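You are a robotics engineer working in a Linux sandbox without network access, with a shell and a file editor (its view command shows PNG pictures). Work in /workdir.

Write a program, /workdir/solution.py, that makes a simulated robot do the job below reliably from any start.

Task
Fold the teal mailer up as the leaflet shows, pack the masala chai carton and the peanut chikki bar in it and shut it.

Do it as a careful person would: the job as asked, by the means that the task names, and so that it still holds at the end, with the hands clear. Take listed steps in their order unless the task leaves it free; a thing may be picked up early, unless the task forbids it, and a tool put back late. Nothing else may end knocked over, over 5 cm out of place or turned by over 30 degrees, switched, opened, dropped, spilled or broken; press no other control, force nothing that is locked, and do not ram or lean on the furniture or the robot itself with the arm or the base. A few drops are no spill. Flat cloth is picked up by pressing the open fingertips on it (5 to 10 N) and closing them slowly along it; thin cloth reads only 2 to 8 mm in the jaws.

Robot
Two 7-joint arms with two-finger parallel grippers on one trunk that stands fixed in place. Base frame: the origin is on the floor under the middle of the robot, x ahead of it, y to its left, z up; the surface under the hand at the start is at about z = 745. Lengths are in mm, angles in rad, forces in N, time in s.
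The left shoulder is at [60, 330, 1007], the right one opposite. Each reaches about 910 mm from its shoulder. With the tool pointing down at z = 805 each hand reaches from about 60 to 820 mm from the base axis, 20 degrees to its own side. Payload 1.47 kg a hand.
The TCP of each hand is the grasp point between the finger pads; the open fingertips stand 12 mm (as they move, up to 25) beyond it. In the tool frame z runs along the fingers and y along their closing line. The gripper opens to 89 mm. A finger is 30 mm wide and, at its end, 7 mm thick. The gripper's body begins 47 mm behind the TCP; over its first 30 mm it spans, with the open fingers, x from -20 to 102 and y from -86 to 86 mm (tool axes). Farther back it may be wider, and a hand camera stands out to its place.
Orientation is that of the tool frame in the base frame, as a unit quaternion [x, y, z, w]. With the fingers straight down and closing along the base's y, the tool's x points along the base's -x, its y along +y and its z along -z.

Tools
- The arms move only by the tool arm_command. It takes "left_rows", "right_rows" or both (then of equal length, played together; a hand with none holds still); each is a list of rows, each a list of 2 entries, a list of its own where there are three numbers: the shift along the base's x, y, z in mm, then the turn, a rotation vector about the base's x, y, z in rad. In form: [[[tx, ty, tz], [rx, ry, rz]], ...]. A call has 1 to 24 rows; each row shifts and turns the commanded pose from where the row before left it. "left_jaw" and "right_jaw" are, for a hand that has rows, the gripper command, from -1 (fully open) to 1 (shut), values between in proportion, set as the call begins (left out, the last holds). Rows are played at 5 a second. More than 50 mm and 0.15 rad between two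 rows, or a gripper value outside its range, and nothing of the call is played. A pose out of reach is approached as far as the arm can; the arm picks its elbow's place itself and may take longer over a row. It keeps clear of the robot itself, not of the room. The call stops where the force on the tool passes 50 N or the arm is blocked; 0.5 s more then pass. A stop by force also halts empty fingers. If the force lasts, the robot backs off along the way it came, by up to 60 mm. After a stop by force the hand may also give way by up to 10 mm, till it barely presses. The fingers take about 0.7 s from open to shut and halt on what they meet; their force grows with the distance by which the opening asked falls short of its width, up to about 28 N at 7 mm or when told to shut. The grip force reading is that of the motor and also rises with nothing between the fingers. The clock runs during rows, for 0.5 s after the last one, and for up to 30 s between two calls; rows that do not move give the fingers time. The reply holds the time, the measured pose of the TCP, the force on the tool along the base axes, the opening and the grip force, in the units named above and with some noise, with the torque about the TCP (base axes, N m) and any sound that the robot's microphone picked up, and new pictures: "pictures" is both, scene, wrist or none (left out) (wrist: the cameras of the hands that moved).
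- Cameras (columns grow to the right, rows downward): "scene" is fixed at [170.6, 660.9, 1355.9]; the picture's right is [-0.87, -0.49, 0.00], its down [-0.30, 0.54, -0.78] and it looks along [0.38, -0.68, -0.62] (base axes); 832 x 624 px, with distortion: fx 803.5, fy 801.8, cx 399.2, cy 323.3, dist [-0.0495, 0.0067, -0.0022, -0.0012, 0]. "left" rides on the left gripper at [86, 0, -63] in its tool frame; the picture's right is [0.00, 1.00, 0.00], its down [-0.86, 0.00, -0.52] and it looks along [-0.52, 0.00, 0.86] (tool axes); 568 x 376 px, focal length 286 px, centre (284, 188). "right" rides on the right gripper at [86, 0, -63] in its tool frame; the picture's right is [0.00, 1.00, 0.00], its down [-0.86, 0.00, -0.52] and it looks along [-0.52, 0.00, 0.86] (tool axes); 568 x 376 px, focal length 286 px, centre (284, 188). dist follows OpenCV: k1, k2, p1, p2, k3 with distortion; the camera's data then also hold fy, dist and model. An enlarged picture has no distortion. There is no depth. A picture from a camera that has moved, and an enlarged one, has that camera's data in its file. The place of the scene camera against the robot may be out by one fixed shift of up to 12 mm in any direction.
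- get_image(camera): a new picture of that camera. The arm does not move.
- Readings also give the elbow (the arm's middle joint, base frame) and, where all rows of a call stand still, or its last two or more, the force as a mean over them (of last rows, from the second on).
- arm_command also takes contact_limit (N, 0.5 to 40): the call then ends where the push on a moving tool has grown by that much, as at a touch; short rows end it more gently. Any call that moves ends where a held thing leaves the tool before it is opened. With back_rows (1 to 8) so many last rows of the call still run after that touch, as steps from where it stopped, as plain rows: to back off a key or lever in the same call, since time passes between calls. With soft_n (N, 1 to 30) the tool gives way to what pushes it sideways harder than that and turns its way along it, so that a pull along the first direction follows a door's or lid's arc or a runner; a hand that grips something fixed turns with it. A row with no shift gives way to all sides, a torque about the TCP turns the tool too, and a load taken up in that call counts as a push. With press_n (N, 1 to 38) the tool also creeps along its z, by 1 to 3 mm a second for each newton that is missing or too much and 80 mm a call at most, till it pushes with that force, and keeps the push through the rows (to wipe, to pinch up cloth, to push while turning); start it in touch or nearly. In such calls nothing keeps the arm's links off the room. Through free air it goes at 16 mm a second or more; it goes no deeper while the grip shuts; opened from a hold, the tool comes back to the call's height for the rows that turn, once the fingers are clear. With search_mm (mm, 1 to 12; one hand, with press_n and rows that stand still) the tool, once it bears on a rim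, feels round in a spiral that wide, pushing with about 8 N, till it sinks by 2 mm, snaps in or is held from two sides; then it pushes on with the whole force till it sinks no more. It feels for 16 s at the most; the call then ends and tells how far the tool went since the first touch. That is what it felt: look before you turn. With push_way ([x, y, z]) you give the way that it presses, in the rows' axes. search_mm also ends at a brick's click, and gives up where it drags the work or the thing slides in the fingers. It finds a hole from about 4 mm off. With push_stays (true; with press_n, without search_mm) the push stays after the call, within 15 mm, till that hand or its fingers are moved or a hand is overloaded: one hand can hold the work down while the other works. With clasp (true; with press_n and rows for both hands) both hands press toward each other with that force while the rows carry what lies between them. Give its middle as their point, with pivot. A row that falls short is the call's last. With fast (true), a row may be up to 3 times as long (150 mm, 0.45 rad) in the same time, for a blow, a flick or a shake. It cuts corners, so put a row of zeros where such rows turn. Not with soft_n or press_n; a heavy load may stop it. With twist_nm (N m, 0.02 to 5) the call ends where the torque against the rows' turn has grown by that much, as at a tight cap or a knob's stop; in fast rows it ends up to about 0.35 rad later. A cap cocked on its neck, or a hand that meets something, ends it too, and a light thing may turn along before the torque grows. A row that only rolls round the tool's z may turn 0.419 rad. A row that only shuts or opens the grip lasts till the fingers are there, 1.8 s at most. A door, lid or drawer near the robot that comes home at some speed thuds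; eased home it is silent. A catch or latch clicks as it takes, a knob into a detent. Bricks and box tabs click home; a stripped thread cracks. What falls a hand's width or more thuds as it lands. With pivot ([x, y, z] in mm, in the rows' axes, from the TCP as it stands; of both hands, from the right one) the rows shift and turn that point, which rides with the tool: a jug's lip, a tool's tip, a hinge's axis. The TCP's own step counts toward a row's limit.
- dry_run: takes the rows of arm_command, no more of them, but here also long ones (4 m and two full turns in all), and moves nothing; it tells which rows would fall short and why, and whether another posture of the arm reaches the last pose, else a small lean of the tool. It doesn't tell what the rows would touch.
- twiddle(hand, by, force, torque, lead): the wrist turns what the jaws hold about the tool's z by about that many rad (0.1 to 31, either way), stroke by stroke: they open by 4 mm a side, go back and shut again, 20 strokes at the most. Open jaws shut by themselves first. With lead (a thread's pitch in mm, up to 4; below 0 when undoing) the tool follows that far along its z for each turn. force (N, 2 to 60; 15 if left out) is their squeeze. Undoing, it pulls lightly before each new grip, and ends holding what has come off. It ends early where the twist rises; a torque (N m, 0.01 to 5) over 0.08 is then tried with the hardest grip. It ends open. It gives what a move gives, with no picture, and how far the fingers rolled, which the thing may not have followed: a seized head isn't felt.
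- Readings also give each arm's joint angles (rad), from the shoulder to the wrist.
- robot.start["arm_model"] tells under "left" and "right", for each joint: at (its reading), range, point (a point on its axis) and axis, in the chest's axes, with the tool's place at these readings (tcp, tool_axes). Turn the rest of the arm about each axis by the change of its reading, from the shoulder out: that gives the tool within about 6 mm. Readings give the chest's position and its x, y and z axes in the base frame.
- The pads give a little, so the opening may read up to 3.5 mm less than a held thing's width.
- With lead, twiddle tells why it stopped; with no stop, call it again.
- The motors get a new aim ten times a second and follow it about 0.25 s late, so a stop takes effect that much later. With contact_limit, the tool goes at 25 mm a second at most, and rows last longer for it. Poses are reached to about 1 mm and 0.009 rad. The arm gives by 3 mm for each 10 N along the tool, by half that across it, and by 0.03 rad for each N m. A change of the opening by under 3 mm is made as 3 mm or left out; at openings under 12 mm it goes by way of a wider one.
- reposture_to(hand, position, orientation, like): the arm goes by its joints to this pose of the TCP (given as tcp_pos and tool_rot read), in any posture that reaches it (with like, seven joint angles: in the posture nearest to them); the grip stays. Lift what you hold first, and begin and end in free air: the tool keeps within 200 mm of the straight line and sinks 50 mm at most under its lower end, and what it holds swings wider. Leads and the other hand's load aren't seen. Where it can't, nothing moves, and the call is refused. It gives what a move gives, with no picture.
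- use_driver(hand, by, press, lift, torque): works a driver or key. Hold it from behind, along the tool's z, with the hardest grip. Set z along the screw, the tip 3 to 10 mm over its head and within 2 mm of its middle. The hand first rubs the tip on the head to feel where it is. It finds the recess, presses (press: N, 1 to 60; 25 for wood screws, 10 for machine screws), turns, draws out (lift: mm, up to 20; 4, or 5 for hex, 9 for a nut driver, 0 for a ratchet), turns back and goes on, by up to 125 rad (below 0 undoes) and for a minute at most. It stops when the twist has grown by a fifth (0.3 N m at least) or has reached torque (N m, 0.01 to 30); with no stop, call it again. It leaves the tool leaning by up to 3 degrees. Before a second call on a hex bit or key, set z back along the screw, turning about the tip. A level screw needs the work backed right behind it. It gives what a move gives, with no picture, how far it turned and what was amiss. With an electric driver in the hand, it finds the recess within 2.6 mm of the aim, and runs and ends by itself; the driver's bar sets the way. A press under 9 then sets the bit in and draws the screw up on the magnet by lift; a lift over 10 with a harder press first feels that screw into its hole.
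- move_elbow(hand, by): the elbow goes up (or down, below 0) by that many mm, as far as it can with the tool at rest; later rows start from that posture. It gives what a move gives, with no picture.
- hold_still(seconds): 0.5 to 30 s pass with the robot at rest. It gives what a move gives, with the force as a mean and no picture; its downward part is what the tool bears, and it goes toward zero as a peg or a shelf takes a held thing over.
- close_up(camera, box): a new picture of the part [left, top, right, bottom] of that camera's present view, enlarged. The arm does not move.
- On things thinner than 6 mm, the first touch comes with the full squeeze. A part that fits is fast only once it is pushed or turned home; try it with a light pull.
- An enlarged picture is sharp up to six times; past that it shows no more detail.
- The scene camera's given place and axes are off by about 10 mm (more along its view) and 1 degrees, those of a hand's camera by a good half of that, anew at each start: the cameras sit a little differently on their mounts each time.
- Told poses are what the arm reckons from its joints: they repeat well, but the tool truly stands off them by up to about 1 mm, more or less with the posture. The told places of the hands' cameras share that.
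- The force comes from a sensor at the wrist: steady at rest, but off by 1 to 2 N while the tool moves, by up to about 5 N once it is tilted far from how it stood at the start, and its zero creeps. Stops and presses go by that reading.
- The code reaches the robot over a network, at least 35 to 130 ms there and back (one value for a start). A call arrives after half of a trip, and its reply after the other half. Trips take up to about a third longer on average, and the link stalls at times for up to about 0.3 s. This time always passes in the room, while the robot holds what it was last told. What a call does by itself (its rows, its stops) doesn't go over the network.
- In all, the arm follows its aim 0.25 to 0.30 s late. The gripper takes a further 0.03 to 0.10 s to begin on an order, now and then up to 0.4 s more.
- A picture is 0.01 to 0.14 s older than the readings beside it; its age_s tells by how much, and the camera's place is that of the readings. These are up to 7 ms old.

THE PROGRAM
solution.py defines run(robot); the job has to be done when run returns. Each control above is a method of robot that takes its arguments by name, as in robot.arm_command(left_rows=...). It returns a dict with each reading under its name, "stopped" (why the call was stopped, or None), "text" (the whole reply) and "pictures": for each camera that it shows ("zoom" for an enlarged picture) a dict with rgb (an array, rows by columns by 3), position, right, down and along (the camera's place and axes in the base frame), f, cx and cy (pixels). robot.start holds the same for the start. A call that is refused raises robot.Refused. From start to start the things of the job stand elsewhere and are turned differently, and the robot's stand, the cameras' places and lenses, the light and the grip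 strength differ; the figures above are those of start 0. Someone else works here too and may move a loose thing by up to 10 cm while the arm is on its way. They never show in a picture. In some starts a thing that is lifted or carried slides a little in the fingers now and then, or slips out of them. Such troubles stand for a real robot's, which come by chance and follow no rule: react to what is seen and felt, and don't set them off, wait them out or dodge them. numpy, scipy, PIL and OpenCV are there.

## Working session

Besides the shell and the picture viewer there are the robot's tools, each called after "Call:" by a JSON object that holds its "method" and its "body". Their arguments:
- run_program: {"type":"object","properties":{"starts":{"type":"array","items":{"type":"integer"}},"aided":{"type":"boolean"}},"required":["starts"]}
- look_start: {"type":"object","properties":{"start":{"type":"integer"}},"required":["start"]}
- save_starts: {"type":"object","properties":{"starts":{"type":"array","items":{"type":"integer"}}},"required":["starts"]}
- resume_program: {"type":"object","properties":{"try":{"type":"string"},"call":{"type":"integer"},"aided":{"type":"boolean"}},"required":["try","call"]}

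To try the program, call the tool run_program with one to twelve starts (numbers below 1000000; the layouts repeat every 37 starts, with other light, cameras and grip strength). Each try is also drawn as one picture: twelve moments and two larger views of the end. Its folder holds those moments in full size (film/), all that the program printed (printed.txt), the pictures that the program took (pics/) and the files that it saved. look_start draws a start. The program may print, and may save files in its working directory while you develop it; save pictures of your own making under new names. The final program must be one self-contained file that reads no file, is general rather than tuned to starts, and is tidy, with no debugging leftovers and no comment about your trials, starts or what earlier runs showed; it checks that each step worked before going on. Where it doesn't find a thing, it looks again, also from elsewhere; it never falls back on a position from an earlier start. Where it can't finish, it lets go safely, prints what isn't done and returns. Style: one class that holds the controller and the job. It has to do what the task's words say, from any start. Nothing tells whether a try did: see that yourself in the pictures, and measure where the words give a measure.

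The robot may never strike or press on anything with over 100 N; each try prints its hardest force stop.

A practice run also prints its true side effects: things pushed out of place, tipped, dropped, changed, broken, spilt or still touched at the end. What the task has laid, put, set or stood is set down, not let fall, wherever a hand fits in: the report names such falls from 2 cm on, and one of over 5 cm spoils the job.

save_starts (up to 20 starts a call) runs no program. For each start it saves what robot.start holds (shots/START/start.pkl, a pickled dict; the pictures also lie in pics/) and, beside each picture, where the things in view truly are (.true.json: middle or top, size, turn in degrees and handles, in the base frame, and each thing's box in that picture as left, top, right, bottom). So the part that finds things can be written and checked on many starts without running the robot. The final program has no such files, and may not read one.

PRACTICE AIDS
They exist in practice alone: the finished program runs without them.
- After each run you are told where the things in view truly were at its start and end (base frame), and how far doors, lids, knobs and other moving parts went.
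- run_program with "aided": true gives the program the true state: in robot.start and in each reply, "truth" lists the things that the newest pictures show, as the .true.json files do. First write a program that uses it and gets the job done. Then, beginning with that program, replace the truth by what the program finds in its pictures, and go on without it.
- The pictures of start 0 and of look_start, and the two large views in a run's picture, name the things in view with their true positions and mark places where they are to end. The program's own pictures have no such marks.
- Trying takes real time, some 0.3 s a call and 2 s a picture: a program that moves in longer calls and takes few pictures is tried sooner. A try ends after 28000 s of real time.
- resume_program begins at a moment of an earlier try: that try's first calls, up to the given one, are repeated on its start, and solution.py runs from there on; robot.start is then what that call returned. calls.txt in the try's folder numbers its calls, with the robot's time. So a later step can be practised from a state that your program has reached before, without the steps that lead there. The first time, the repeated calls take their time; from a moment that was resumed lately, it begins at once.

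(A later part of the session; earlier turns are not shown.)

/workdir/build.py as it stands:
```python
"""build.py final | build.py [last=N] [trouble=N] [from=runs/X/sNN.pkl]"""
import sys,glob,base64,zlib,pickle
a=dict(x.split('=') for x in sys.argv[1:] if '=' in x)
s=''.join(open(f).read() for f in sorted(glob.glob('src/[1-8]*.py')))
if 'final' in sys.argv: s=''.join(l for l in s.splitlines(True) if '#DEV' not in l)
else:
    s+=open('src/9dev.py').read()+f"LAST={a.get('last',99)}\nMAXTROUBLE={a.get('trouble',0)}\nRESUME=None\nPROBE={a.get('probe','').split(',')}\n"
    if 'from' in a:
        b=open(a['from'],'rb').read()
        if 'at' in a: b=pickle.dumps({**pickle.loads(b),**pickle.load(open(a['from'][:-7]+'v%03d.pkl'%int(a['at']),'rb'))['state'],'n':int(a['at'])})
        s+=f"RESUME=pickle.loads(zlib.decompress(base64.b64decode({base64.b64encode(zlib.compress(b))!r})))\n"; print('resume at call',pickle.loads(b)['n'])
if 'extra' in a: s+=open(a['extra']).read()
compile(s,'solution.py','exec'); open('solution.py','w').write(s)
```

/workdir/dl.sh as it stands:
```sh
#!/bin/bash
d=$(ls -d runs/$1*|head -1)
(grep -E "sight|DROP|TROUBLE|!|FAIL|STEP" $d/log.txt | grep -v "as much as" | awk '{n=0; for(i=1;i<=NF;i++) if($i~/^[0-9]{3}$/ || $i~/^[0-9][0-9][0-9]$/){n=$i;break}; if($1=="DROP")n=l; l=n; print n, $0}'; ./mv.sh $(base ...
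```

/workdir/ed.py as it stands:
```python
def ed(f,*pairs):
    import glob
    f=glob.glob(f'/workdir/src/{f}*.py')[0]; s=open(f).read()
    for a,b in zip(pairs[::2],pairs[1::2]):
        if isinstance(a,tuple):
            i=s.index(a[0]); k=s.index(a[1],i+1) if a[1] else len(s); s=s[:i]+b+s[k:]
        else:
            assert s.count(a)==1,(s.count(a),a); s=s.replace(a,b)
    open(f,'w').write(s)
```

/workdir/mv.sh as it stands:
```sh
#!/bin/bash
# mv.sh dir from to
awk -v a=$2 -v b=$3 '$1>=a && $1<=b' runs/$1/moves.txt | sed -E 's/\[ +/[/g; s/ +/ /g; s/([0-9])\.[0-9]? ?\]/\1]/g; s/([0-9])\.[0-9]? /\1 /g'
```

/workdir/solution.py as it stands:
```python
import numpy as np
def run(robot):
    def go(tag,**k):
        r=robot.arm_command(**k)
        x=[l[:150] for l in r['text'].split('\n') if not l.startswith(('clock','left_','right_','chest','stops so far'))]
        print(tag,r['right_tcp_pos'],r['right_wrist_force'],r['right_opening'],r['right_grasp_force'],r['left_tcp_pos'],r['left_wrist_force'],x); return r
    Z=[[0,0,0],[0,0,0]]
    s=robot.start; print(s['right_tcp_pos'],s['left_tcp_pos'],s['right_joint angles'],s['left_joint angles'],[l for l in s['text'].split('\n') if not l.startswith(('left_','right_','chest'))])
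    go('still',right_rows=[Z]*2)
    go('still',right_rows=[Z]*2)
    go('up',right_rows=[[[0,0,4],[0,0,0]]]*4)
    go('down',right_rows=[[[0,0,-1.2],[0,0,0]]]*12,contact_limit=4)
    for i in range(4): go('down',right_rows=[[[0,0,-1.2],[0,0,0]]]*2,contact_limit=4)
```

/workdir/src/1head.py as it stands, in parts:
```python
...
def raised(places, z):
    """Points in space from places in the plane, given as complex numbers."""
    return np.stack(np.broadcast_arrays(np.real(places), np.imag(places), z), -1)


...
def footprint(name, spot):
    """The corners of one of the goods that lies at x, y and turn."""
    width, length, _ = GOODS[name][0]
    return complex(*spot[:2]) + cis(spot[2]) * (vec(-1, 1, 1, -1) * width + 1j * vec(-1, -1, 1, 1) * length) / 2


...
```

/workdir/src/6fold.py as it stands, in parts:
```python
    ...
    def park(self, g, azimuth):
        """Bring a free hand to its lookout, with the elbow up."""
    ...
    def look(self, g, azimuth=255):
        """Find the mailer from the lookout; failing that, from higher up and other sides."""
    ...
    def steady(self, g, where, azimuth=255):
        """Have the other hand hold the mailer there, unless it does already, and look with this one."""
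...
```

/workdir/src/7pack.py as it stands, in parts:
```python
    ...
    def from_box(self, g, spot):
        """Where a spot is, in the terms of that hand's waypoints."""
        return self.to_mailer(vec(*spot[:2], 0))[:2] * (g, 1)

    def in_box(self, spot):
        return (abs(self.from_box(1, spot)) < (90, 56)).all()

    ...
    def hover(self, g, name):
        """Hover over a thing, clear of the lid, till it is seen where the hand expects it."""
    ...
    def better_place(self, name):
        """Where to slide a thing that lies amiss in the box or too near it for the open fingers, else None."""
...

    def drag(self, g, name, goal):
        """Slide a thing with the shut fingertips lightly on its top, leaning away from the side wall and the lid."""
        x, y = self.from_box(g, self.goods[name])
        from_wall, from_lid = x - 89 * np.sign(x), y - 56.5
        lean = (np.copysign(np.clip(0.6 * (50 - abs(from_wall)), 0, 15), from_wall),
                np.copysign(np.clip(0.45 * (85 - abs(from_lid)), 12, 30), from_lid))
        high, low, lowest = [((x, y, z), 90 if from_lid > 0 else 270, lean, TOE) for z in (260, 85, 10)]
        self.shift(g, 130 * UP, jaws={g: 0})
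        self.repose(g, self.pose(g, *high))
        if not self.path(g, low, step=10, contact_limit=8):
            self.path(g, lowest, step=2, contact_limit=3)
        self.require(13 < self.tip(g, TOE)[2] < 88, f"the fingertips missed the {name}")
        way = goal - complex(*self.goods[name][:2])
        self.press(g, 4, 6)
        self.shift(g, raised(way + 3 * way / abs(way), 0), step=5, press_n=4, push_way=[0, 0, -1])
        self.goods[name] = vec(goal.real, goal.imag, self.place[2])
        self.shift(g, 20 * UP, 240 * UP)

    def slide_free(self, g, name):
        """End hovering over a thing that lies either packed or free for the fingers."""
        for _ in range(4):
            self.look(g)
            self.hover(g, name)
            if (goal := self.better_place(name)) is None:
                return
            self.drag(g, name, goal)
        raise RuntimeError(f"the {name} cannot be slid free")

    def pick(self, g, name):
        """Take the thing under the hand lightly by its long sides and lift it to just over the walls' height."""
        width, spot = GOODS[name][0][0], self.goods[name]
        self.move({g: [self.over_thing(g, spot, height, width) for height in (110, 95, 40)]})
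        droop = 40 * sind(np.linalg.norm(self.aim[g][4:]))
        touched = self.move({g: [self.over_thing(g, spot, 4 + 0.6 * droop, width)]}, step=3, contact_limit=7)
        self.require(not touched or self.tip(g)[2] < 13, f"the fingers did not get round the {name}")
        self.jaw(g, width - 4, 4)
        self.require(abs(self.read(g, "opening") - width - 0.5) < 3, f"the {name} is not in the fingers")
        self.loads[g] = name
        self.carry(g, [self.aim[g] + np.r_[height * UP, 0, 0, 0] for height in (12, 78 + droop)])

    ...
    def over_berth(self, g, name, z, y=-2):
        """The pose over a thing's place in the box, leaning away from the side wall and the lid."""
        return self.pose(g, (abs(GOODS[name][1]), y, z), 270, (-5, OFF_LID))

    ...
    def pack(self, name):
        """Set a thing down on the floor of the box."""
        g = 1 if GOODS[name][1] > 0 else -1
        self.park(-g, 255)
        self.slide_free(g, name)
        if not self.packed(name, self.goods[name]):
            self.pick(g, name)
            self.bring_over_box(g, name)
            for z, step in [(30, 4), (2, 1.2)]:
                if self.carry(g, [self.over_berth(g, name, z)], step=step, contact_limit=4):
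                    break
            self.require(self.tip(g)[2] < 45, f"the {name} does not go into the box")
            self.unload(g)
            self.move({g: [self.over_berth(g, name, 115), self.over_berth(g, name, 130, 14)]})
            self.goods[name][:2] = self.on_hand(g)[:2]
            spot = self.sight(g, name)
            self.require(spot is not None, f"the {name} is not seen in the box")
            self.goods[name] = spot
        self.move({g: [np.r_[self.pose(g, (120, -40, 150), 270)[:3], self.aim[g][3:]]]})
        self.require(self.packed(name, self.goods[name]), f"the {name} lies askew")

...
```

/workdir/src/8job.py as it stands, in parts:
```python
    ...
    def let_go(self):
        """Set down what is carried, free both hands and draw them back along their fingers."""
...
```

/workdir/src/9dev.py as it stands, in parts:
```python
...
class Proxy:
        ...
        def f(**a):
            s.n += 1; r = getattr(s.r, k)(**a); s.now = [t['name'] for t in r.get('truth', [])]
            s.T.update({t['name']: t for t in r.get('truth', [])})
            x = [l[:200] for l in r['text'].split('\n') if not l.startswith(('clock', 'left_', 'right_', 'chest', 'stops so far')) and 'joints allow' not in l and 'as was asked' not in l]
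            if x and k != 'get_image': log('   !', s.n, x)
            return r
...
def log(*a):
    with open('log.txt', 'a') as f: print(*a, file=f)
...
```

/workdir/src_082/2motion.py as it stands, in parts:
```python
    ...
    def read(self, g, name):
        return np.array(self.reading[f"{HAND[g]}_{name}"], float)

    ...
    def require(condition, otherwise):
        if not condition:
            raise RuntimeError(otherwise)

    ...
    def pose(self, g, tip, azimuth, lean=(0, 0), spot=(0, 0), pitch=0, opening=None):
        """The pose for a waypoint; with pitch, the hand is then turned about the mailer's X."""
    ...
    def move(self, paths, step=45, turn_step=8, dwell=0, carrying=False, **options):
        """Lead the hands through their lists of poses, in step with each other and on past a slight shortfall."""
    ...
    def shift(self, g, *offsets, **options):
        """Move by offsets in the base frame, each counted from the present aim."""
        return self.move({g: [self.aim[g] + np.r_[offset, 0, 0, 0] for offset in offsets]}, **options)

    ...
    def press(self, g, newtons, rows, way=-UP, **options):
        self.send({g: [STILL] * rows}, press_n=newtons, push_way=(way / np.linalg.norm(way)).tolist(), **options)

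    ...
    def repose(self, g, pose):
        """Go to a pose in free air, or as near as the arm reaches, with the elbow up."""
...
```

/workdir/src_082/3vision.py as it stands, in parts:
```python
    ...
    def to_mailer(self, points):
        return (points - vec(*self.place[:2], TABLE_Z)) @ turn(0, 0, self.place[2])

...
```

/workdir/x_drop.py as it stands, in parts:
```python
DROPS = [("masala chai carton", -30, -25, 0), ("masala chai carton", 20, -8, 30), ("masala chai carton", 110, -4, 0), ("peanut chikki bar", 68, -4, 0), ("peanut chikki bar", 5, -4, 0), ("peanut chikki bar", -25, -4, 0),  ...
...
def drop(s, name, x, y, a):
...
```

```bash
cd /workdir && python3 - <<'E'
from ed import ed
ed('7','''        size, place = GOODS[name]
        x, y, _ = self.to_mailer(raised(footprint(size, spot), 0)).T
        return abs(x).max() < 77 and min(x * np.sign(place)) > -4''','''        x, y, _ = self.to_mailer(raised(footprint(name, spot), 0)).T
        return abs(x).max() < 77 and min(x * np.sign(GOODS[name][1])) > -4''',
 '(x, 8, height + 20), 270)','(x, 8, max(height, 150)), 270)',
 'self.over_berth(g, name, 115), self.over_berth(g, name, 130, 14)','self.over_berth(g, name, 130), self.over_berth(g, name, 140, 14)',
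 '((10, 10, 130), 270)','((10, 10, 140), 270)')
E
python3 -m pyflakes solution.py 2>&1 | head -3; grep look runs/088*/log.txt | sed -E 's/ +/ /g' | cut -c1-80; python3 build.py trouble=30 last=13 from=runs/083_start1017/s11.pkl extra=x_drop.py
```

```text
python3.13: No module named pyflakes
 look 187 l ok 0.86 [0.3 0.4 0.2] [ 503.9 -113.8 255.4] err [-0.5 -1.1 -0.4 0. ]
 look 207 l ok 0.92 [0.3 0.4 0.2] [ 503.6 -114. 255.4] err [-0.8 -0.8 -0.4 0. ] 
resume at call 182
```

Call:
{"method": "resume_program", "body": {"try": "083_start1017", "call": 182, "aided": true}}

```text
start 1017: the program ran to its end; ended at 1052 s after 331 calls; force stops 0; side effects: gift box on the floor; masala chai carton was let fall 5 cm into its place; picture: runs/089_start1017/film.png
truly, at the start (base frame, mm): teal mailer middle [564.0, -215.0, 746.0], turned -82.0 degrees; masala chai carton middle [667.0, 37.0, 755.0], turned -138.0 degrees; teal mailer inside top [568.0, -215.0, 748.0], turned -82.0 degrees; peanut chikki bar middle [512.0, -503.0, 753.0], turned 46.0 degrees; steel gathiya die middle [452.0, -678.0, 767.0], turned -13.0 degrees; teal mailer right front ear middle [494.0, -341.0, 746.0], turned to -0.0 degrees (shut 90.0, open 0.0); teal mailer right inner wall middle [591.0, -408.0, 746.0], turned to 0.0 degrees (shut 90.0, open 0.0); teal mailer right wall top middle [586.0, -374.0, 746.0], turned to 0.0 degrees (shut 90.0, open 0.0); die rest middle [497.0, -688.0, 755.0], turned -103.0 degrees; press cap middle [366.0, -746.0, 793.0], turned -13.0 degrees; brass sev die middle [542.0, -699.0, 767.0], turned -13.0 degrees; teal mailer right outer wall middle [581.0, -339.0, 746.0], turned to -0.0 degrees (shut 90.0, open 0.0); teal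 mailer front wall middle [477.0, -228.0, 746.0], turned to 0.0 degrees (shut 90.0, open 0.0)
truly, at the end (base frame, mm): teal mailer middle [643.0, 331.0, 1.0], turned -132.0 degrees; masala chai carton middle [595.0, 301.0, 13.0], turned -132.0 degrees; teal mailer inside top [646.0, 328.0, 3.0], turned -132.0 degrees; peanut chikki bar middle [512.0, -503.0, 753.0], turned 46.0 degrees
truly, parts that move: teal mailer right front ear turns from 90 (shut) to 0 (open) degrees: -0 at the start, -0 to 89.5 on the way, 89.5 at the end; teal mailer right inner wall turns from 90 (shut) to 0 (open) degrees: 0 at the start, 0 to 94.8 on the way, 94.8 at the end; teal mailer right wall top turns from 90 (shut) to 0 (open) degrees: 0 at the start, 0 to 84.5 on the way, 84.5 at the end; teal mailer right outer wall turns from 90 (shut) to 0 (open) degrees: -0 at the start, -0 to 89.6 on the way, 89.6 at the end; teal mailer front wall turns from 90 (shut) to 0 (open) degrees: 0 at the start, 0 to 90.3 on the way, 89.4 at the end; teal mailer left front ear turns from 90 (shut) to 0 (open) degrees: 89.5 at the start, 89.5 to 89.5 on the way, 89.5 at the end; teal mailer left inner wall turns from 90 (shut) to 0 (open) degrees: 96.2 at the start, 96.2 to 96.2 on the way, 96.2 at the end; teal mailer left outer wall turns from 90 (shut) to 0 (open) degrees: 89.6 at the start, 89.6 to 89.6 on the way, 89.6 at the end
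Trouble in packing the masala chai carton: the masala chai carton cannot be slid free.
Trouble in packing the masala chai carton: the masala chai carton cannot be slid free.
Trouble in packing the masala chai carton: the masala chai carton cannot be slid free.
Trouble in packing the masala chai carton: the masala chai carton cannot be slid free.
Trouble in packing the masala chai carton: the mailer cannot be made out.
Not done: packing the masala chai carton, packing the peanut chikki bar, checking the contents, folding the tuck flap, folding the right lid wing, folding the left lid wing, lowering the lid, tucking the lid in.
```

```bash
cd /workdir && ./dl.sh 089 | grep -vE " (8[6-9]|9[0-9]|40|41)\] F"
```

```text
 sight 191 [-188.6 124 -34.8] [0.38] [-189 123 10 -35 0]
DROP ('masala chai carton', -30, -25, 0)
 sight 211 [35.5 -32.5 nan] [0.04] [28 -22 40 -0 49]
215 435 drag 1259 l[-35 -17 68] F[0 0 -0] w0.0
216 437 drag 1262 l[-35 -16 66] F[0 0 3] w0.0
217 441 drag 1263 l[40 20 32] F[0 -0 0] w0.0
 sight 224 [39.9 -33 nan] [0.05] [28 -22 39 -0 48]
 sight 227 [34.2 -33 nan] [0.0] [28 -22 39 -0 48]
 sight 240 [38.8 -32.7 nan] [0.06] [28 -22 39 0 47]
 sight 243 [33.8 -32.8 nan] [0.01] [28 -22 39 0 47]
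 sight 256 [38.6 -33.2 nan] [0.05] [28 -23 39 -1 47]
 sight 259 [33.9 -33.7 nan] [0.0] [28 -23 39 -1 47]
TROUBLE 266 the masala chai carton cannot be slid free
 sight 276 [39 -32.1 nan] [0.05] [28 -22 39 -0 47]
 sight 279 [34.7 -32.3 nan] [0.0] [28 -22 39 -0 47]
 sight 292 [39 -32.9 nan] [0.04] [28 -22 39 -0 46]
 sight 295 [34.4 -33 nan] [0.0] [28 -22 39 -0 46]
 sight 308 [28 -11 -0] [0.32] [28 -13 13 0 0]
 sight 311 [28.4 -9.8 -0 ] [0.34] [28 -13 13 0 0]
 sight 326 [25.1 -8.6 1.3] [0.36] [24 -11 13 1 0]
 sight 329 [24.1 -9.1 1.4] [0.36] [24 -11 13 1 0]
TROUBLE 337 the masala chai carton cannot be slid free
 sight 348 [18 -10.1 1.3] [0.37] [18 -12 13 1 0]
 sight 351 [18.4 -9.2 1.3] [0.37] [18 -12 13 1 0]
 sight 366 [18.6 -9.8 1.1] [0.36] [19 -12 13 1 0]
 sight 369 [18.7 -9.2 1.7] [0.37] [19 -12 13 1 0]
 sight 384 [13.5 -9.9 2.2] [0.38] [13 -11 13 2 0]
 sight 387 [13.4 -9 2.5] [0.39] [13 -11 13 2 0]
 sight 402 [0.9 -6.3 3.4] [0.39] [2 -7 13 3 0]
 sight 405 [1.5 -5.6 3.7] [0.39] [2 -7 13 3 0]
TROUBLE 413 the masala chai carton cannot be slid free
 sight 424 [2 -5.9 3.7] [0.39] [2 -7 13 3 0]
 sight 439 [1.9 -6.4 3.4] [0.39] [2 -7 13 3 0]
 sight 454 [1.4 -6.1 3.8] [0.39] [1 -7 13 3 0]
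 sight 457 [1.5 -6.1 3.4] [0.38] [1 -7 13 3 0]
 sight 472 [0.6 -7.6 3.7] [0.38] [1 -6 13 4 0]
 sight 475 [1.4 -4.6 3.3] [0.38] [1 -6 13 4 0]
TROUBLE 483 the masala chai carton cannot be slid free
 sight 494 [1.8 -5.9 4 ] [0.38] [2 -7 13 4 0]
 ! 502 ['heard: thud, thud']
 look 504 l FAIL 0.00 [30 30 10] [666.6 120.1 255 ] err [-197.6 -77.3 -27 0 ] F=98/nan B=90/nan
 look 504 l FAIL 0.25 [5.2 2.2 4 ] [907.1 -249.5 204 ] err [5.1 -637.8 24 0 ] F=98/nan B=90/nan
 look 506 l FAIL 0.00 [30 30 10] [666.6 120.1 255 ] err [-197.6 -77.3 -27 0 ] F=98/nan B=90/nan
 look 506 l FAIL 0.23 [8.7 1.9 3.4] [706.9 446.3 224.8] err [126.6 36.8 3.2 0 ] F=98/nan B=90/nan
 look 508 l FAIL 0.06 [28.4 10 4.3] [666.6 120.1 255 ] err [-197.6 -77.3 -27 0 ] F=98/nan B=90/nan
 look 508 l FAIL 0.00 [30 30 10] [800 40.1 260 ] err [-259.3 -204.9 -32 0 ] F=98/nan B=90/nan
 look 510 l FAIL 0.00 [30 30 10] [666.6 120.1 255 ] err [-197.6 -77.3 -27 0 ] F=98/nan B=90/nan
 look 510 l FAIL 0.00 [30 30 10] [1327.3 127 370.9] err [-633.5 329.4 -142.9 0 ] F=98/nan B=90/nan
TROUBLE 510 the mailer cannot be made out
```

```bash
cd /workdir && python3 - <<'E'
from ed import ed
ed('7',('    def drag(','    def pick('),'''    def drag(self, g, name, goal):
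        """Slide a thing with the shut fingertips lightly on its top, leaning clear of the walls and the lid.
        If it lies in the box, the other hand keeps that from sliding along."""
        def on_top(place, z):
            x, y = self.from_box(g, raised(place, 0))
            lean_x = np.clip(14 - 0.4 * x, -15, 25) if inside else np.copysign(np.clip(84 - 0.6 * abs(x), 0, 15), x)
            lean_y = np.copysign(np.clip(38 - 0.45 * abs(y - 56.5), 12, 30), side)
            return self.pose(g, (x, y, z), 180 - 90 * side, (lean_x, lean_y), TOE)

        spot = self.goods[name]
        start, inside, side = complex(*spot[:2]), self.in_box(spot), np.sign(self.from_box(g, spot)[1] - 56.5)
        self.shift(g, 130 * UP, jaws={g: 0})
        if inside:
            self.steady(g, "rim")
        self.repose(g, on_top(start, 260))
        if not self.move({g: [on_top(start, 85)]}, step=10, contact_limit=8):
            self.move({g: [on_top(start, 10)]}, step=2, contact_limit=3)
        self.require(13 < self.tip(g, TOE)[2] < 88, f"the fingertips missed the {name}")
        self.press(g, 4, 6)
        way = on_top(goal + 3 * np.sign(goal - start), 0) - on_top(start, 0)
        self.move({g: [self.aim[g] + way]}, step=5, turn_step=2, press_n=4, push_way=[0, 0, -1])
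        self.goods[name] = vec(goal.real, goal.imag, self.place[2])
        self.shift(g, 20 * UP, 240 * UP)

    def slide_free(self, g, name):
        """End hovering over a thing that lies either packed or free for the fingers."""
        for _ in range(3):
            self.park(-g, 255)
            self.look(g)
            self.hover(g, name)
            if (goal := self.better_place(name)) is None:
                return
            self.drag(g, name, goal)
        raise RuntimeError(f"the {name} cannot be slid free")

''','''        self.park(-g, 255)
        self.slide_free(g, name)
''','''        self.slide_free(g, name)
''','3 * np.sign(goal - start)','3 * (goal - start) / abs(goal - start)')
E
python3 build.py trouble=1 last=13 from=runs/083_start1017/s11.pkl extra=x_drop.py
```

```text
resume at call 182
```

Call:
{"method": "resume_program", "body": {"try": "083_start1017", "call": 182, "aided": true}}

```text
start 1017: the program ran to its end; ended at 405 s after 16 calls; force stops 0; side effects: none; picture: runs/090_start1017/film.png
truly, at the start (base frame, mm): teal mailer middle [564.0, -215.0, 746.0], turned -82.0 degrees; masala chai carton middle [667.0, 37.0, 755.0], turned -138.0 degrees; teal mailer inside top [568.0, -215.0, 748.0], turned -82.0 degrees; peanut chikki bar middle [512.0, -503.0, 753.0], turned 46.0 degrees; steel gathiya die middle [452.0, -678.0, 767.0], turned -13.0 degrees; teal mailer right front ear middle [494.0, -341.0, 746.0], turned to -0.0 degrees (shut 90.0, open 0.0); teal mailer right inner wall middle [591.0, -408.0, 746.0], turned to 0.0 degrees (shut 90.0, open 0.0); teal mailer right wall top middle [586.0, -374.0, 746.0], turned to 0.0 degrees (shut 90.0, open 0.0); die rest middle [497.0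, -688.0, 755.0], turned -103.0 degrees; press cap middle [366.0, -746.0, 793.0], turned -13.0 degrees; brass sev die middle [542.0, -699.0, 767.0], turned -13.0 degrees; teal mailer right outer wall middle [581.0, -339.0, 746.0], turned to -0.0 degrees (shut 90.0, open 0.0); teal mailer front wall middle [477.0, -228.0, 746.0], turned to 0.0 degrees (shut 90.0, open 0.0)
truly, at the end (base frame, mm): teal mailer middle [503.0, -117.0, 746.0], turned -104.0 degrees; masala chai carton middle [574.0, 69.0, 755.0], turned 2.0 degrees; teal mailer inside top [506.0, -118.0, 748.0], turned -104.0 degrees; peanut chikki bar middle [512.0, -503.0, 753.0], turned 46.0 degrees; teal mailer left lid wing middle [582.0, -28.0, 865.0], turned to 0.7 degrees (shut 90.0, open 0.0); teal mailer right lid wing middle [533.0, -233.0, 865.0], turned to 0.0 degrees (shut 90.0, open 0.0); teal mailer tuck flap middle [557.0, -130.0, 947.0], turned to -0.0 degrees (shut 90.0, open 0.0); teal mailer right wall top middle [481.0, -205.0, 810.0], turned to 84.5 degrees (shut 90.0, open 0.0); teal mailer left wall top middle [524.0, -29.0, 810.0], turned to 83.1 degrees (shut 90.0, open 0.0); teal mailer lid middle [558.0, -130.0, 864.0], turned to 1.0 degrees (shut 90.0, open 0.0); teal mailer right outer wall middle [481.0, -208.0, 778.0], turned to 89.6 degrees (shut 90.0, open 0.0); teal mailer right inner wall middle [482.0, -201.0, 779.0], turned to 94.8 degrees (shut 90.0, open 0.0); teal mailer left outer wall middle [525.0, -26.0, 778.0], turned to 89.6 degrees (shut 90.0, open 0.0); teal mailer left inner wall middle [523.0, -33.0, 779.0], turned to 96.2 degrees (shut 90.0, open 0.0); teal mailer front wall middle [448.0, -104.0, 778.0], turned to 90.3 degrees (shut 90.0, open 0.0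); teal mailer back wall middle [558.0, -130.0, 778.0], turned to 89.4 degrees (shut 90.0, open 0.0)
truly, parts that move: teal mailer right front ear turns from 90 (shut) to 0 (open) degrees: -0 at the start, -0 to -0 on the way, -0 at the end; teal mailer right inner wall turns from 90 (shut) to 0 (open) degrees: 0 at the start, 0 to 94.8 on the way, 94.8 at the end; teal mailer right wall top turns from 90 (shut) to 0 (open) degrees: 0 at the start, 0 to 84.5 on the way, 84.5 at the end; teal mailer right outer wall turns from 90 (shut) to 0 (open) degrees: -0 at the start, -0 to 89.6 on the way, 89.6 at the end; teal mailer front wall turns from 90 (shut) to 0 (open) degrees: 0 at the start, 0 to 90.3 on the way, 90.3 at the end; teal mailer left front ear turns from 90 (shut) to 0 (open) degrees: 89.5 at the start, 89.5 to 89.5 on the way, 89.5 at the end; teal mailer left inner wall turns from 90 (shut) to 0 (open) degrees: 96.2 at the start, 96.2 to 96.2 on the way, 96.2 at the end; teal mailer left outer wall turns from 90 (shut) to 0 (open) degrees: 89.6 at the start, 89.6 to 89.6 on the way, 89.6 at the end
Traceback (most recent call last):
  File "solution.py", line 1521, in run
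    try: j.run()
         ~~~~~^^
  File "solution.py", line 1440, in run
    if not self.attempt(*step):
           ~~~~~~~~~~~~^^^^^^^
  File "solution.py", line 1546, in att
    drop(s, *DROPS[0]); log('DROP', DROPS.pop(0)); ok = MailerJob.attempt(s, what, folds, method, *a)
    ~~~~^^^^^^^^^^^^^^
  File "solution.py", line 1539, in drop
    s.pick(g, name); s.carry_up(g); s.carry(g, [s.pose(g, (200, -10, 250), 270), s.pose(g, (200, -10, 82), 270)]); lean = (-3, -4)
                                    ~~~~~~~^^^^^^^^^^^^^^^^^^^^^^^^^^^^^^^^^^^^^^^^^^^^^^^^^^^^^^^^^^^^^^^^^^^^^^
  File "solution.py", line 1303, in carry
    raise RuntimeError(f"the {name} slipped out of the fingers")
RuntimeError: the masala chai carton slipped out of the fingers
```

```bash
cd /workdir && ./dl.sh 090 | grep -v drag; grep look runs/090*/log.txt | sed -E 's/ +/ /g; s/\[[^]]*\]//' | cut -c1-45 | awk 'NR%8==1'
```

```text
 sight 191 [-188.2 123.5 -34.6] [0.38] [-188 123 10 -34 0]
 ! 198 ['heard: thud', 'stopped in row 6 (left hand): the held thing left the tool; the commanded pose is now the measured one']
 look 187 l ok 0.89  [ 503.7 -117.5 256.5] er
```

```bash
cd /workdir && python3 - <<'E'
import glob,re,numpy as np
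out=[]
for d in sorted(glob.glob('runs/077*')+glob.glob('runs/083*')):
    L=open(d+'/log.txt').read()
    if 'STEP 11' not in L: continue
    a,b=L.split('STEP 11'); f=lambda s:[np.array(x.split(),float) for x in re.findall(r'look \d+ . ok \S+ \[[^]]*\] \[([^]]*)\]',s)]
    out.append(d[14:]+str((f(b)[0]-f(a)[-1]).round().astype(int).tolist()))
print(*out)
E
./mv.sh 090_start1017 183 186;  grep -B1 -A1 "STEP 11" runs/083_start1017/log.txt | sed -E 's/ +/ /g' | cut -c1-80
python3 - <<'E'
s=open('/workdir/x_drop.py').read()
s=s.replace("            drop(s, *DROPS[0]); log(","            try: drop(s, *DROPS[0])\n            except RuntimeError: s.let_go(); continue\n            log(")
open('/workdir/x_drop.py','w').write(s)
E
python3 build.py trouble=2 last=13 from=runs/083_start1017/s11.pkl extra=x_drop.py
```

```text
100[-1, 3, 0] 102[0, 0, 0] 40[-1, 0, 0] 42[0, 0, 0] 48[0, -2, 0] 56[-1, -1, 0] 69[0, -1, 1] 70[0, 0, -1] 71[0, -6, 2] 72[0, 0, 0] 73[0, -5, 2] 92[-1, 3, -1] 1015[-1, -5, 1] 1017[0, -1, 0] 1018[-2, 2, 0] 1023[0, 0, 0]
183 370 release 871 r[139 -67 235] F[0 0 -0] w0 l[43 -57 23] F[0 -0 0] w30.0
184 371 release 872 r[139 -67 235] F[0 1 -0] w0 l[80 -57 88] F[0 -0 0] w30.0
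185 373 park 782 r[139 -67 235] F[0 0 -0] w0 l[138 -66 235] F[0 -0 0] w0.0
186 375 repose 351 r[139 -67 235] F[0 1 -0] w0 l[137 -67 235] F[0 -0 0] w0.0
 look 182 r ok 0.94 [0.4 0.4 0.4] [ 503.6 -117.4 256.3] err [-0.3 -0.7 -0.3 0. ]
STEP 11 packing the masala chai carton call 182 t 368.8
 look 187 l ok 0.89 [0.3 0.4 0.3] [ 503.2 -118.1 256.5] err [-1. -0.5 -0.5 0. ] 
resume at call 182
```

Call:
{"method": "resume_program", "body": {"try": "083_start1017", "call": 182, "aided": true}}

```text
start 1017: the program ran to its end; ended at 858 s after 242 calls; force stops 0; side effects: gift box right roll is still touched; gift tea was dropped, not set down; masala chai carton was let fall 6 cm into its place; picture: runs/091_start1017/film.png
truly, at the start (base frame, mm): teal mailer middle [564.0, -215.0, 746.0], turned -82.0 degrees; masala chai carton middle [667.0, 37.0, 755.0], turned -138.0 degrees; teal mailer inside top [568.0, -215.0, 748.0], turned -82.0 degrees; peanut chikki bar middle [512.0, -503.0, 753.0], turned 46.0 degrees; steel gathiya die middle [452.0, -678.0, 767.0], turned -13.0 degrees; teal mailer right front ear middle [494.0, -341.0, 746.0], turned to -0.0 degrees (shut 90.0, open 0.0); teal mailer right inner wall middle [591.0, -408.0, 746.0], turned to 0.0 degrees (shut 90.0, open 0.0); teal mailer right wall top middle [586.0, -374.0, 746.0], turned to 0.0 degrees (shut 90.0, open 0.0); die rest middle [497.0, -688.0, 755.0], turned -103.0 degrees; press cap middle [366.0, -746.0, 793.0], turned -13.0 degrees; brass sev die middle [542.0, -699.0, 767.0], turned -13.0 degrees; teal mailer right outer wall middle [581.0, -339.0, 746.0], turned to -0.0 degrees (shut 90.0, open 0.0); teal mailer front wall middle [477.0, -228.0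, 746.0], turned to 0.0 degrees (shut 90.0, open 0.0)
truly, at the end (base frame, mm): teal mailer middle [514.0, -109.0, 746.0], turned -104.0 degrees; masala chai carton middle [529.0, -75.0, 758.0], turned -138.0 degrees; teal mailer inside top [518.0, -110.0, 748.0], turned -104.0 degrees; peanut chikki bar middle [512.0, -503.0, 753.0], turned 46.0 degrees; teal mailer right wall top middle [493.0, -196.0, 810.0], turned to 85.1 degrees (shut 90.0, open 0.0); teal mailer right outer wall middle [492.0, -200.0, 778.0], turned to 90.4 degrees (shut 90.0, open 0.0); teal mailer right inner wall middle [494.0, -193.0, 779.0], turned to 94.3 degrees (shut 90.0, open 0.0); teal mailer right lid wing middle [545.0, -225.0, 865.0], turned to 0.0 degrees (shut 90.0, open 0.0); teal mailer tuck flap middle [571.0, -123.0, 947.0], turned to 0.0 degrees (shut 90.0, open 0.0); teal mailer front wall middle [459.0, -96.0, 778.0], turned to 90.0 degrees (shut 90.0, open 0.0); teal mailer lid middle [570.0, -123.0, 864.0], turned to -0.6 degrees (shut 90.0, open 0.0); teal mailer back wall middle [569.0, -122.0, 778.0], turned to 89.6 degrees (shut 90.0, open 0.0); teal mailer left lid wing middle [595.0, -20.0, 865.0], turned to 0.7 degrees (shut 90.0, open 0.0); teal mailer left wall top middle [535.0, -21.0, 810.0], turned to 83.2 degrees (shut 90.0, open 0.0); teal mailer left inner wall middle [534.0, -25.0, 779.0], turned to 96.1 degrees (shut 90.0, open 0.0); teal mailer left front ear middle [504.0, -14.0, 777.0], turned to 89.5 degrees (shut 90.0, open 0.0)
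truly, parts that move: teal mailer right front ear turns from 90 (shut) to 0 (open) degrees: -0 at the start, -0 to 90 on the way, 90 at the end; teal mailer right inner wall turns from 90 (shut) to 0 (open) degrees: 0 at the start, 0 to 94.8 on the way, 94.3 at the end; teal mailer right wall top turns from 90 (shut) to 0 (open) degrees: 0 at the start, 0 to 85.1 on the way, 85.1 at the end; teal mailer right outer wall turns from 90 (shut) to 0 (open) degrees: -0 at the start, -0 to 90.4 on the way, 90.4 at the end; teal mailer front wall turns from 90 (shut) to 0 (open) degrees: 0 at the start, 0 to 90.3 on the way, 90 at the end; teal mailer left front ear turns from 90 (shut) to 0 (open) degrees: 89.5 at the start, 89.5 to 89.5 on the way, 89.5 at the end; teal mailer left inner wall turns from 90 (shut) to 0 (open) degrees: 96.2 at the start, 96.1 to 96.2 on the way, 96.1 at the end; teal mailer left outer wall turns from 90 (shut) to 0 (open) degrees: 89.6 at the start, 89.6 to 89.6 on the way, 89.6 at the end
Trouble in packing the masala chai carton: the masala chai carton cannot be slid free.
Trouble in packing the masala chai carton: the masala chai carton cannot be slid free.
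stopped at step 10
```

```bash
cd /workdir && ./dl.sh 091 | grep -v drag; grep look runs/091*/log.txt | sed -E 's/ +/ /g; s/\[[^]]*\]//' | cut -c1-45 | awk 'NR%8==1'
```

```text
 sight 191 [-187.1 120.7 -33.7] [0.38] [-187 119 10 -33 0]
DROP ('masala chai carton', -30, -25, 0)
 sight 211 [39.6 -7.9 0.7] [0.32] [40 -13 13 1 0]
 sight 214 [39.7 -7.5 0.8] [0.32] [40 -13 13 1 0]
 sight 238 [-21.3 6.2 22.1] [0.4] [-22 5 13 22 0]
 sight 241 [-21.8 6.8 22.7] [0.39] [-22 5 13 22 0]
 sight 265 [-34.3 5.6 23.7] [0.4] [-34 4 13 24 0]
TROUBLE 280 the masala chai carton cannot be slid free
 sight 291 [-39.5 5.3 24.4] [0.39] [-38 6 13 24 0]
 sight 315 [-37.1 8.6 24 ] [0.4] [-37 7 13 24 0]
 sight 322 [-37.2 8.5 24.2] [0.4] [-37 7 13 24 0]
 ! 326 ['stopped in row 2 (left hand): the held thing left the tool; the commanded pose is now the measured one']
TROUBLE 328 the masala chai carton slipped out of the fingers
 sight 340 [-36.7 7.5 23.9] [0.38] [-36 7 13 24 0]
 sight 343 [-35.8 7.4 23.5] [0.4] [-36 7 13 24 0]
DROP ('masala chai carton', 20, -8, 30)
 sight 360 [-27.8 -9 -37.9] [0.38] [-28 -8 13 -38 0]
 sight 384 [-33.6 8.3 -32.9] [0.38] [-34 7 13 -33 0]
 sight 408 [-38.8 5.7 -34.9] [0.39] [-39 5 13 -34 0]
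TROUBLE 423 the masala chai carton cannot be slid free
 look 187 l ok 0.88  [ 504.4 -113.8 255.4] er
 look 270 r ok 0.93  [ 508.3 -110.8 255.1] er
 look 356 l ok 0.90  [ 511.3 -111.7 256.2] er
 look 416 l ok 0.90  [ 514. -109.7 256.5] err
```

```bash
cd /workdir && cp -r src src_091 && wc -l src/*.py && cat build.py && cat x_drop.py && cat dl.sh
```

```text
  208 src/1head.py
  148 src/2motion.py
  191 src/3vision.py
   94 src/4things.py
  125 src/5arrange.py
  388 src/6fold.py
  222 src/7pack.py
   71 src/8job.py
   76 src/9dev.py
 1523 total
"""build.py final | build.py [last=N] [trouble=N] [from=runs/X/sNN.pkl]"""
import sys,glob,base64,zlib,pickle
a=dict(x.split('=') for x in sys.argv[1:] if '=' in x)
s=''.join(open(f).read() for f in sorted(glob.glob('src/[1-8]*.py')))
if 'final' in sys.argv: s=''.join(l for l in s.splitlines(True) if '#DEV' not in l)
else:
    s+=open('src/9dev.py').read()+f"LAST={a.get('last',99)}\nMAXTROUBLE={a.get('trouble',0)}\nRESUME=None\nPROBE={a.get('probe','').split(',')}\n"
    if 'from' in a:
        b=open(a['from'],'rb').read()
        if 'at' in a: b=pickle.dumps({**pickle.loads(b),**pickle.load(open(a['from'][:-7]+'v%03d.pkl'%int(a['at']),'rb'))['state'],'n':int(a['at'])})
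        s+=f"RESUME=pickle.loads(zlib.decompress(base64.b64decode({base64.b64encode(zlib.compress(b))!r})))\n"; print('resume at call',pickle.loads(b)['n'])
if 'extra' in a: s+=open(a['extra']).read()
compile(s,'solution.py','exec'); open('solution.py','w').write(s)
DROPS = [("masala chai carton", -30, -25, 0), ("masala chai carton", 20, -8, 30), ("masala chai carton", 110, -4, 0), ("peanut chikki bar", 68, -4, 0), ("peanut chikki bar", 5, -4, 0), ("peanut chikki bar", -25, -4, 0), ("peanut chikki bar", 87, -4, 0), ("peanut chikki bar", 108, -4, 0)]
_att = Dev.attempt
def drop(s, name, x, y, a):
    g = 1 if GOODS[name][1] > 0 else -1; w = GOODS[name][0][0]
    s.park(-g, 255); s.look(g); s.hover(g, name); p = s.from_box(g, s.goods[name])
    if s.in_box(s.goods[name]):
        az = 270 + g * wrap(2 * (s.goods[name][2] - s.place[2])) / 2
        P = lambda z: ((*p, z), az, (-p[0] / 4.5, -6))
        s.path(g, P(130), P(75), opening=w + 14); s.path(g, P(11), step=3, contact_limit=9); s.jaw(g, w - 4, 4); s.path(g, P(90)); s.loads[g] = name; lean = P(0)[2]
    else:
        s.pick(g, name); s.carry_up(g); s.carry(g, [s.pose(g, (200, -10, 250), 270), s.pose(g, (200, -10, 82), 270)]); lean = (-3, -4)
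    s.carry(g, [s.pose(g, (x, y, 84), 270 + a, lean)])
    s.unload(g); s.goods[name][:2] = s.on_hand(g)[:2]; s.let_go()
def att(s, what, folds, method, *a):
    ok = True
    if what.startswith('packing') and s.k + 1 >= RESUME['k']:
        while ok and DROPS and DROPS[0][0] == a[0]:
            try: drop(s, *DROPS[0])
            except RuntimeError: s.let_go(); continue
            log('DROP', DROPS.pop(0)); ok = MailerJob.attempt(s, what, folds, method, *a)
    return ok and _att(s, what, folds, method, *a)
Dev.attempt = att
#!/bin/bash
d=$(ls -d runs/$1*|head -1)
(grep -E "sight|DROP|TROUBLE|!|FAIL|STEP" $d/log.txt | grep -v "as much as" | awk '{n=0; for(i=1;i<=NF;i++) if($i~/^[0-9]{3}$/ || $i~/^[0-9][0-9][0-9]$/){n=$i;break}; if($1=="DROP")n=l; l=n; print n, $0}'; ./mv.sh $(basename $d) 0 9999 | grep " drag " | awk '{print $1, $0}' | sed -E 's/ [rl]\[13[5-9] -6[5-8] 23[3-6]\] F[^w]*w[-0-9.]*//' | awk '{c[$5]++; k[NR]=$0} END{for(i=1;i<=NR;i++) print k[i]}' | grep -vE "\[[-0-9]+ [-0-9]+ (2[0-9][0-9]|8[3-7])\] F") | sort -s -n -k1,1 | cut -d' ' -f2- | sed -E 's/ +/ /g; s/\[ /[/g; s/\. / /g; s/\.\]/]/g' | cut -c1-130
```

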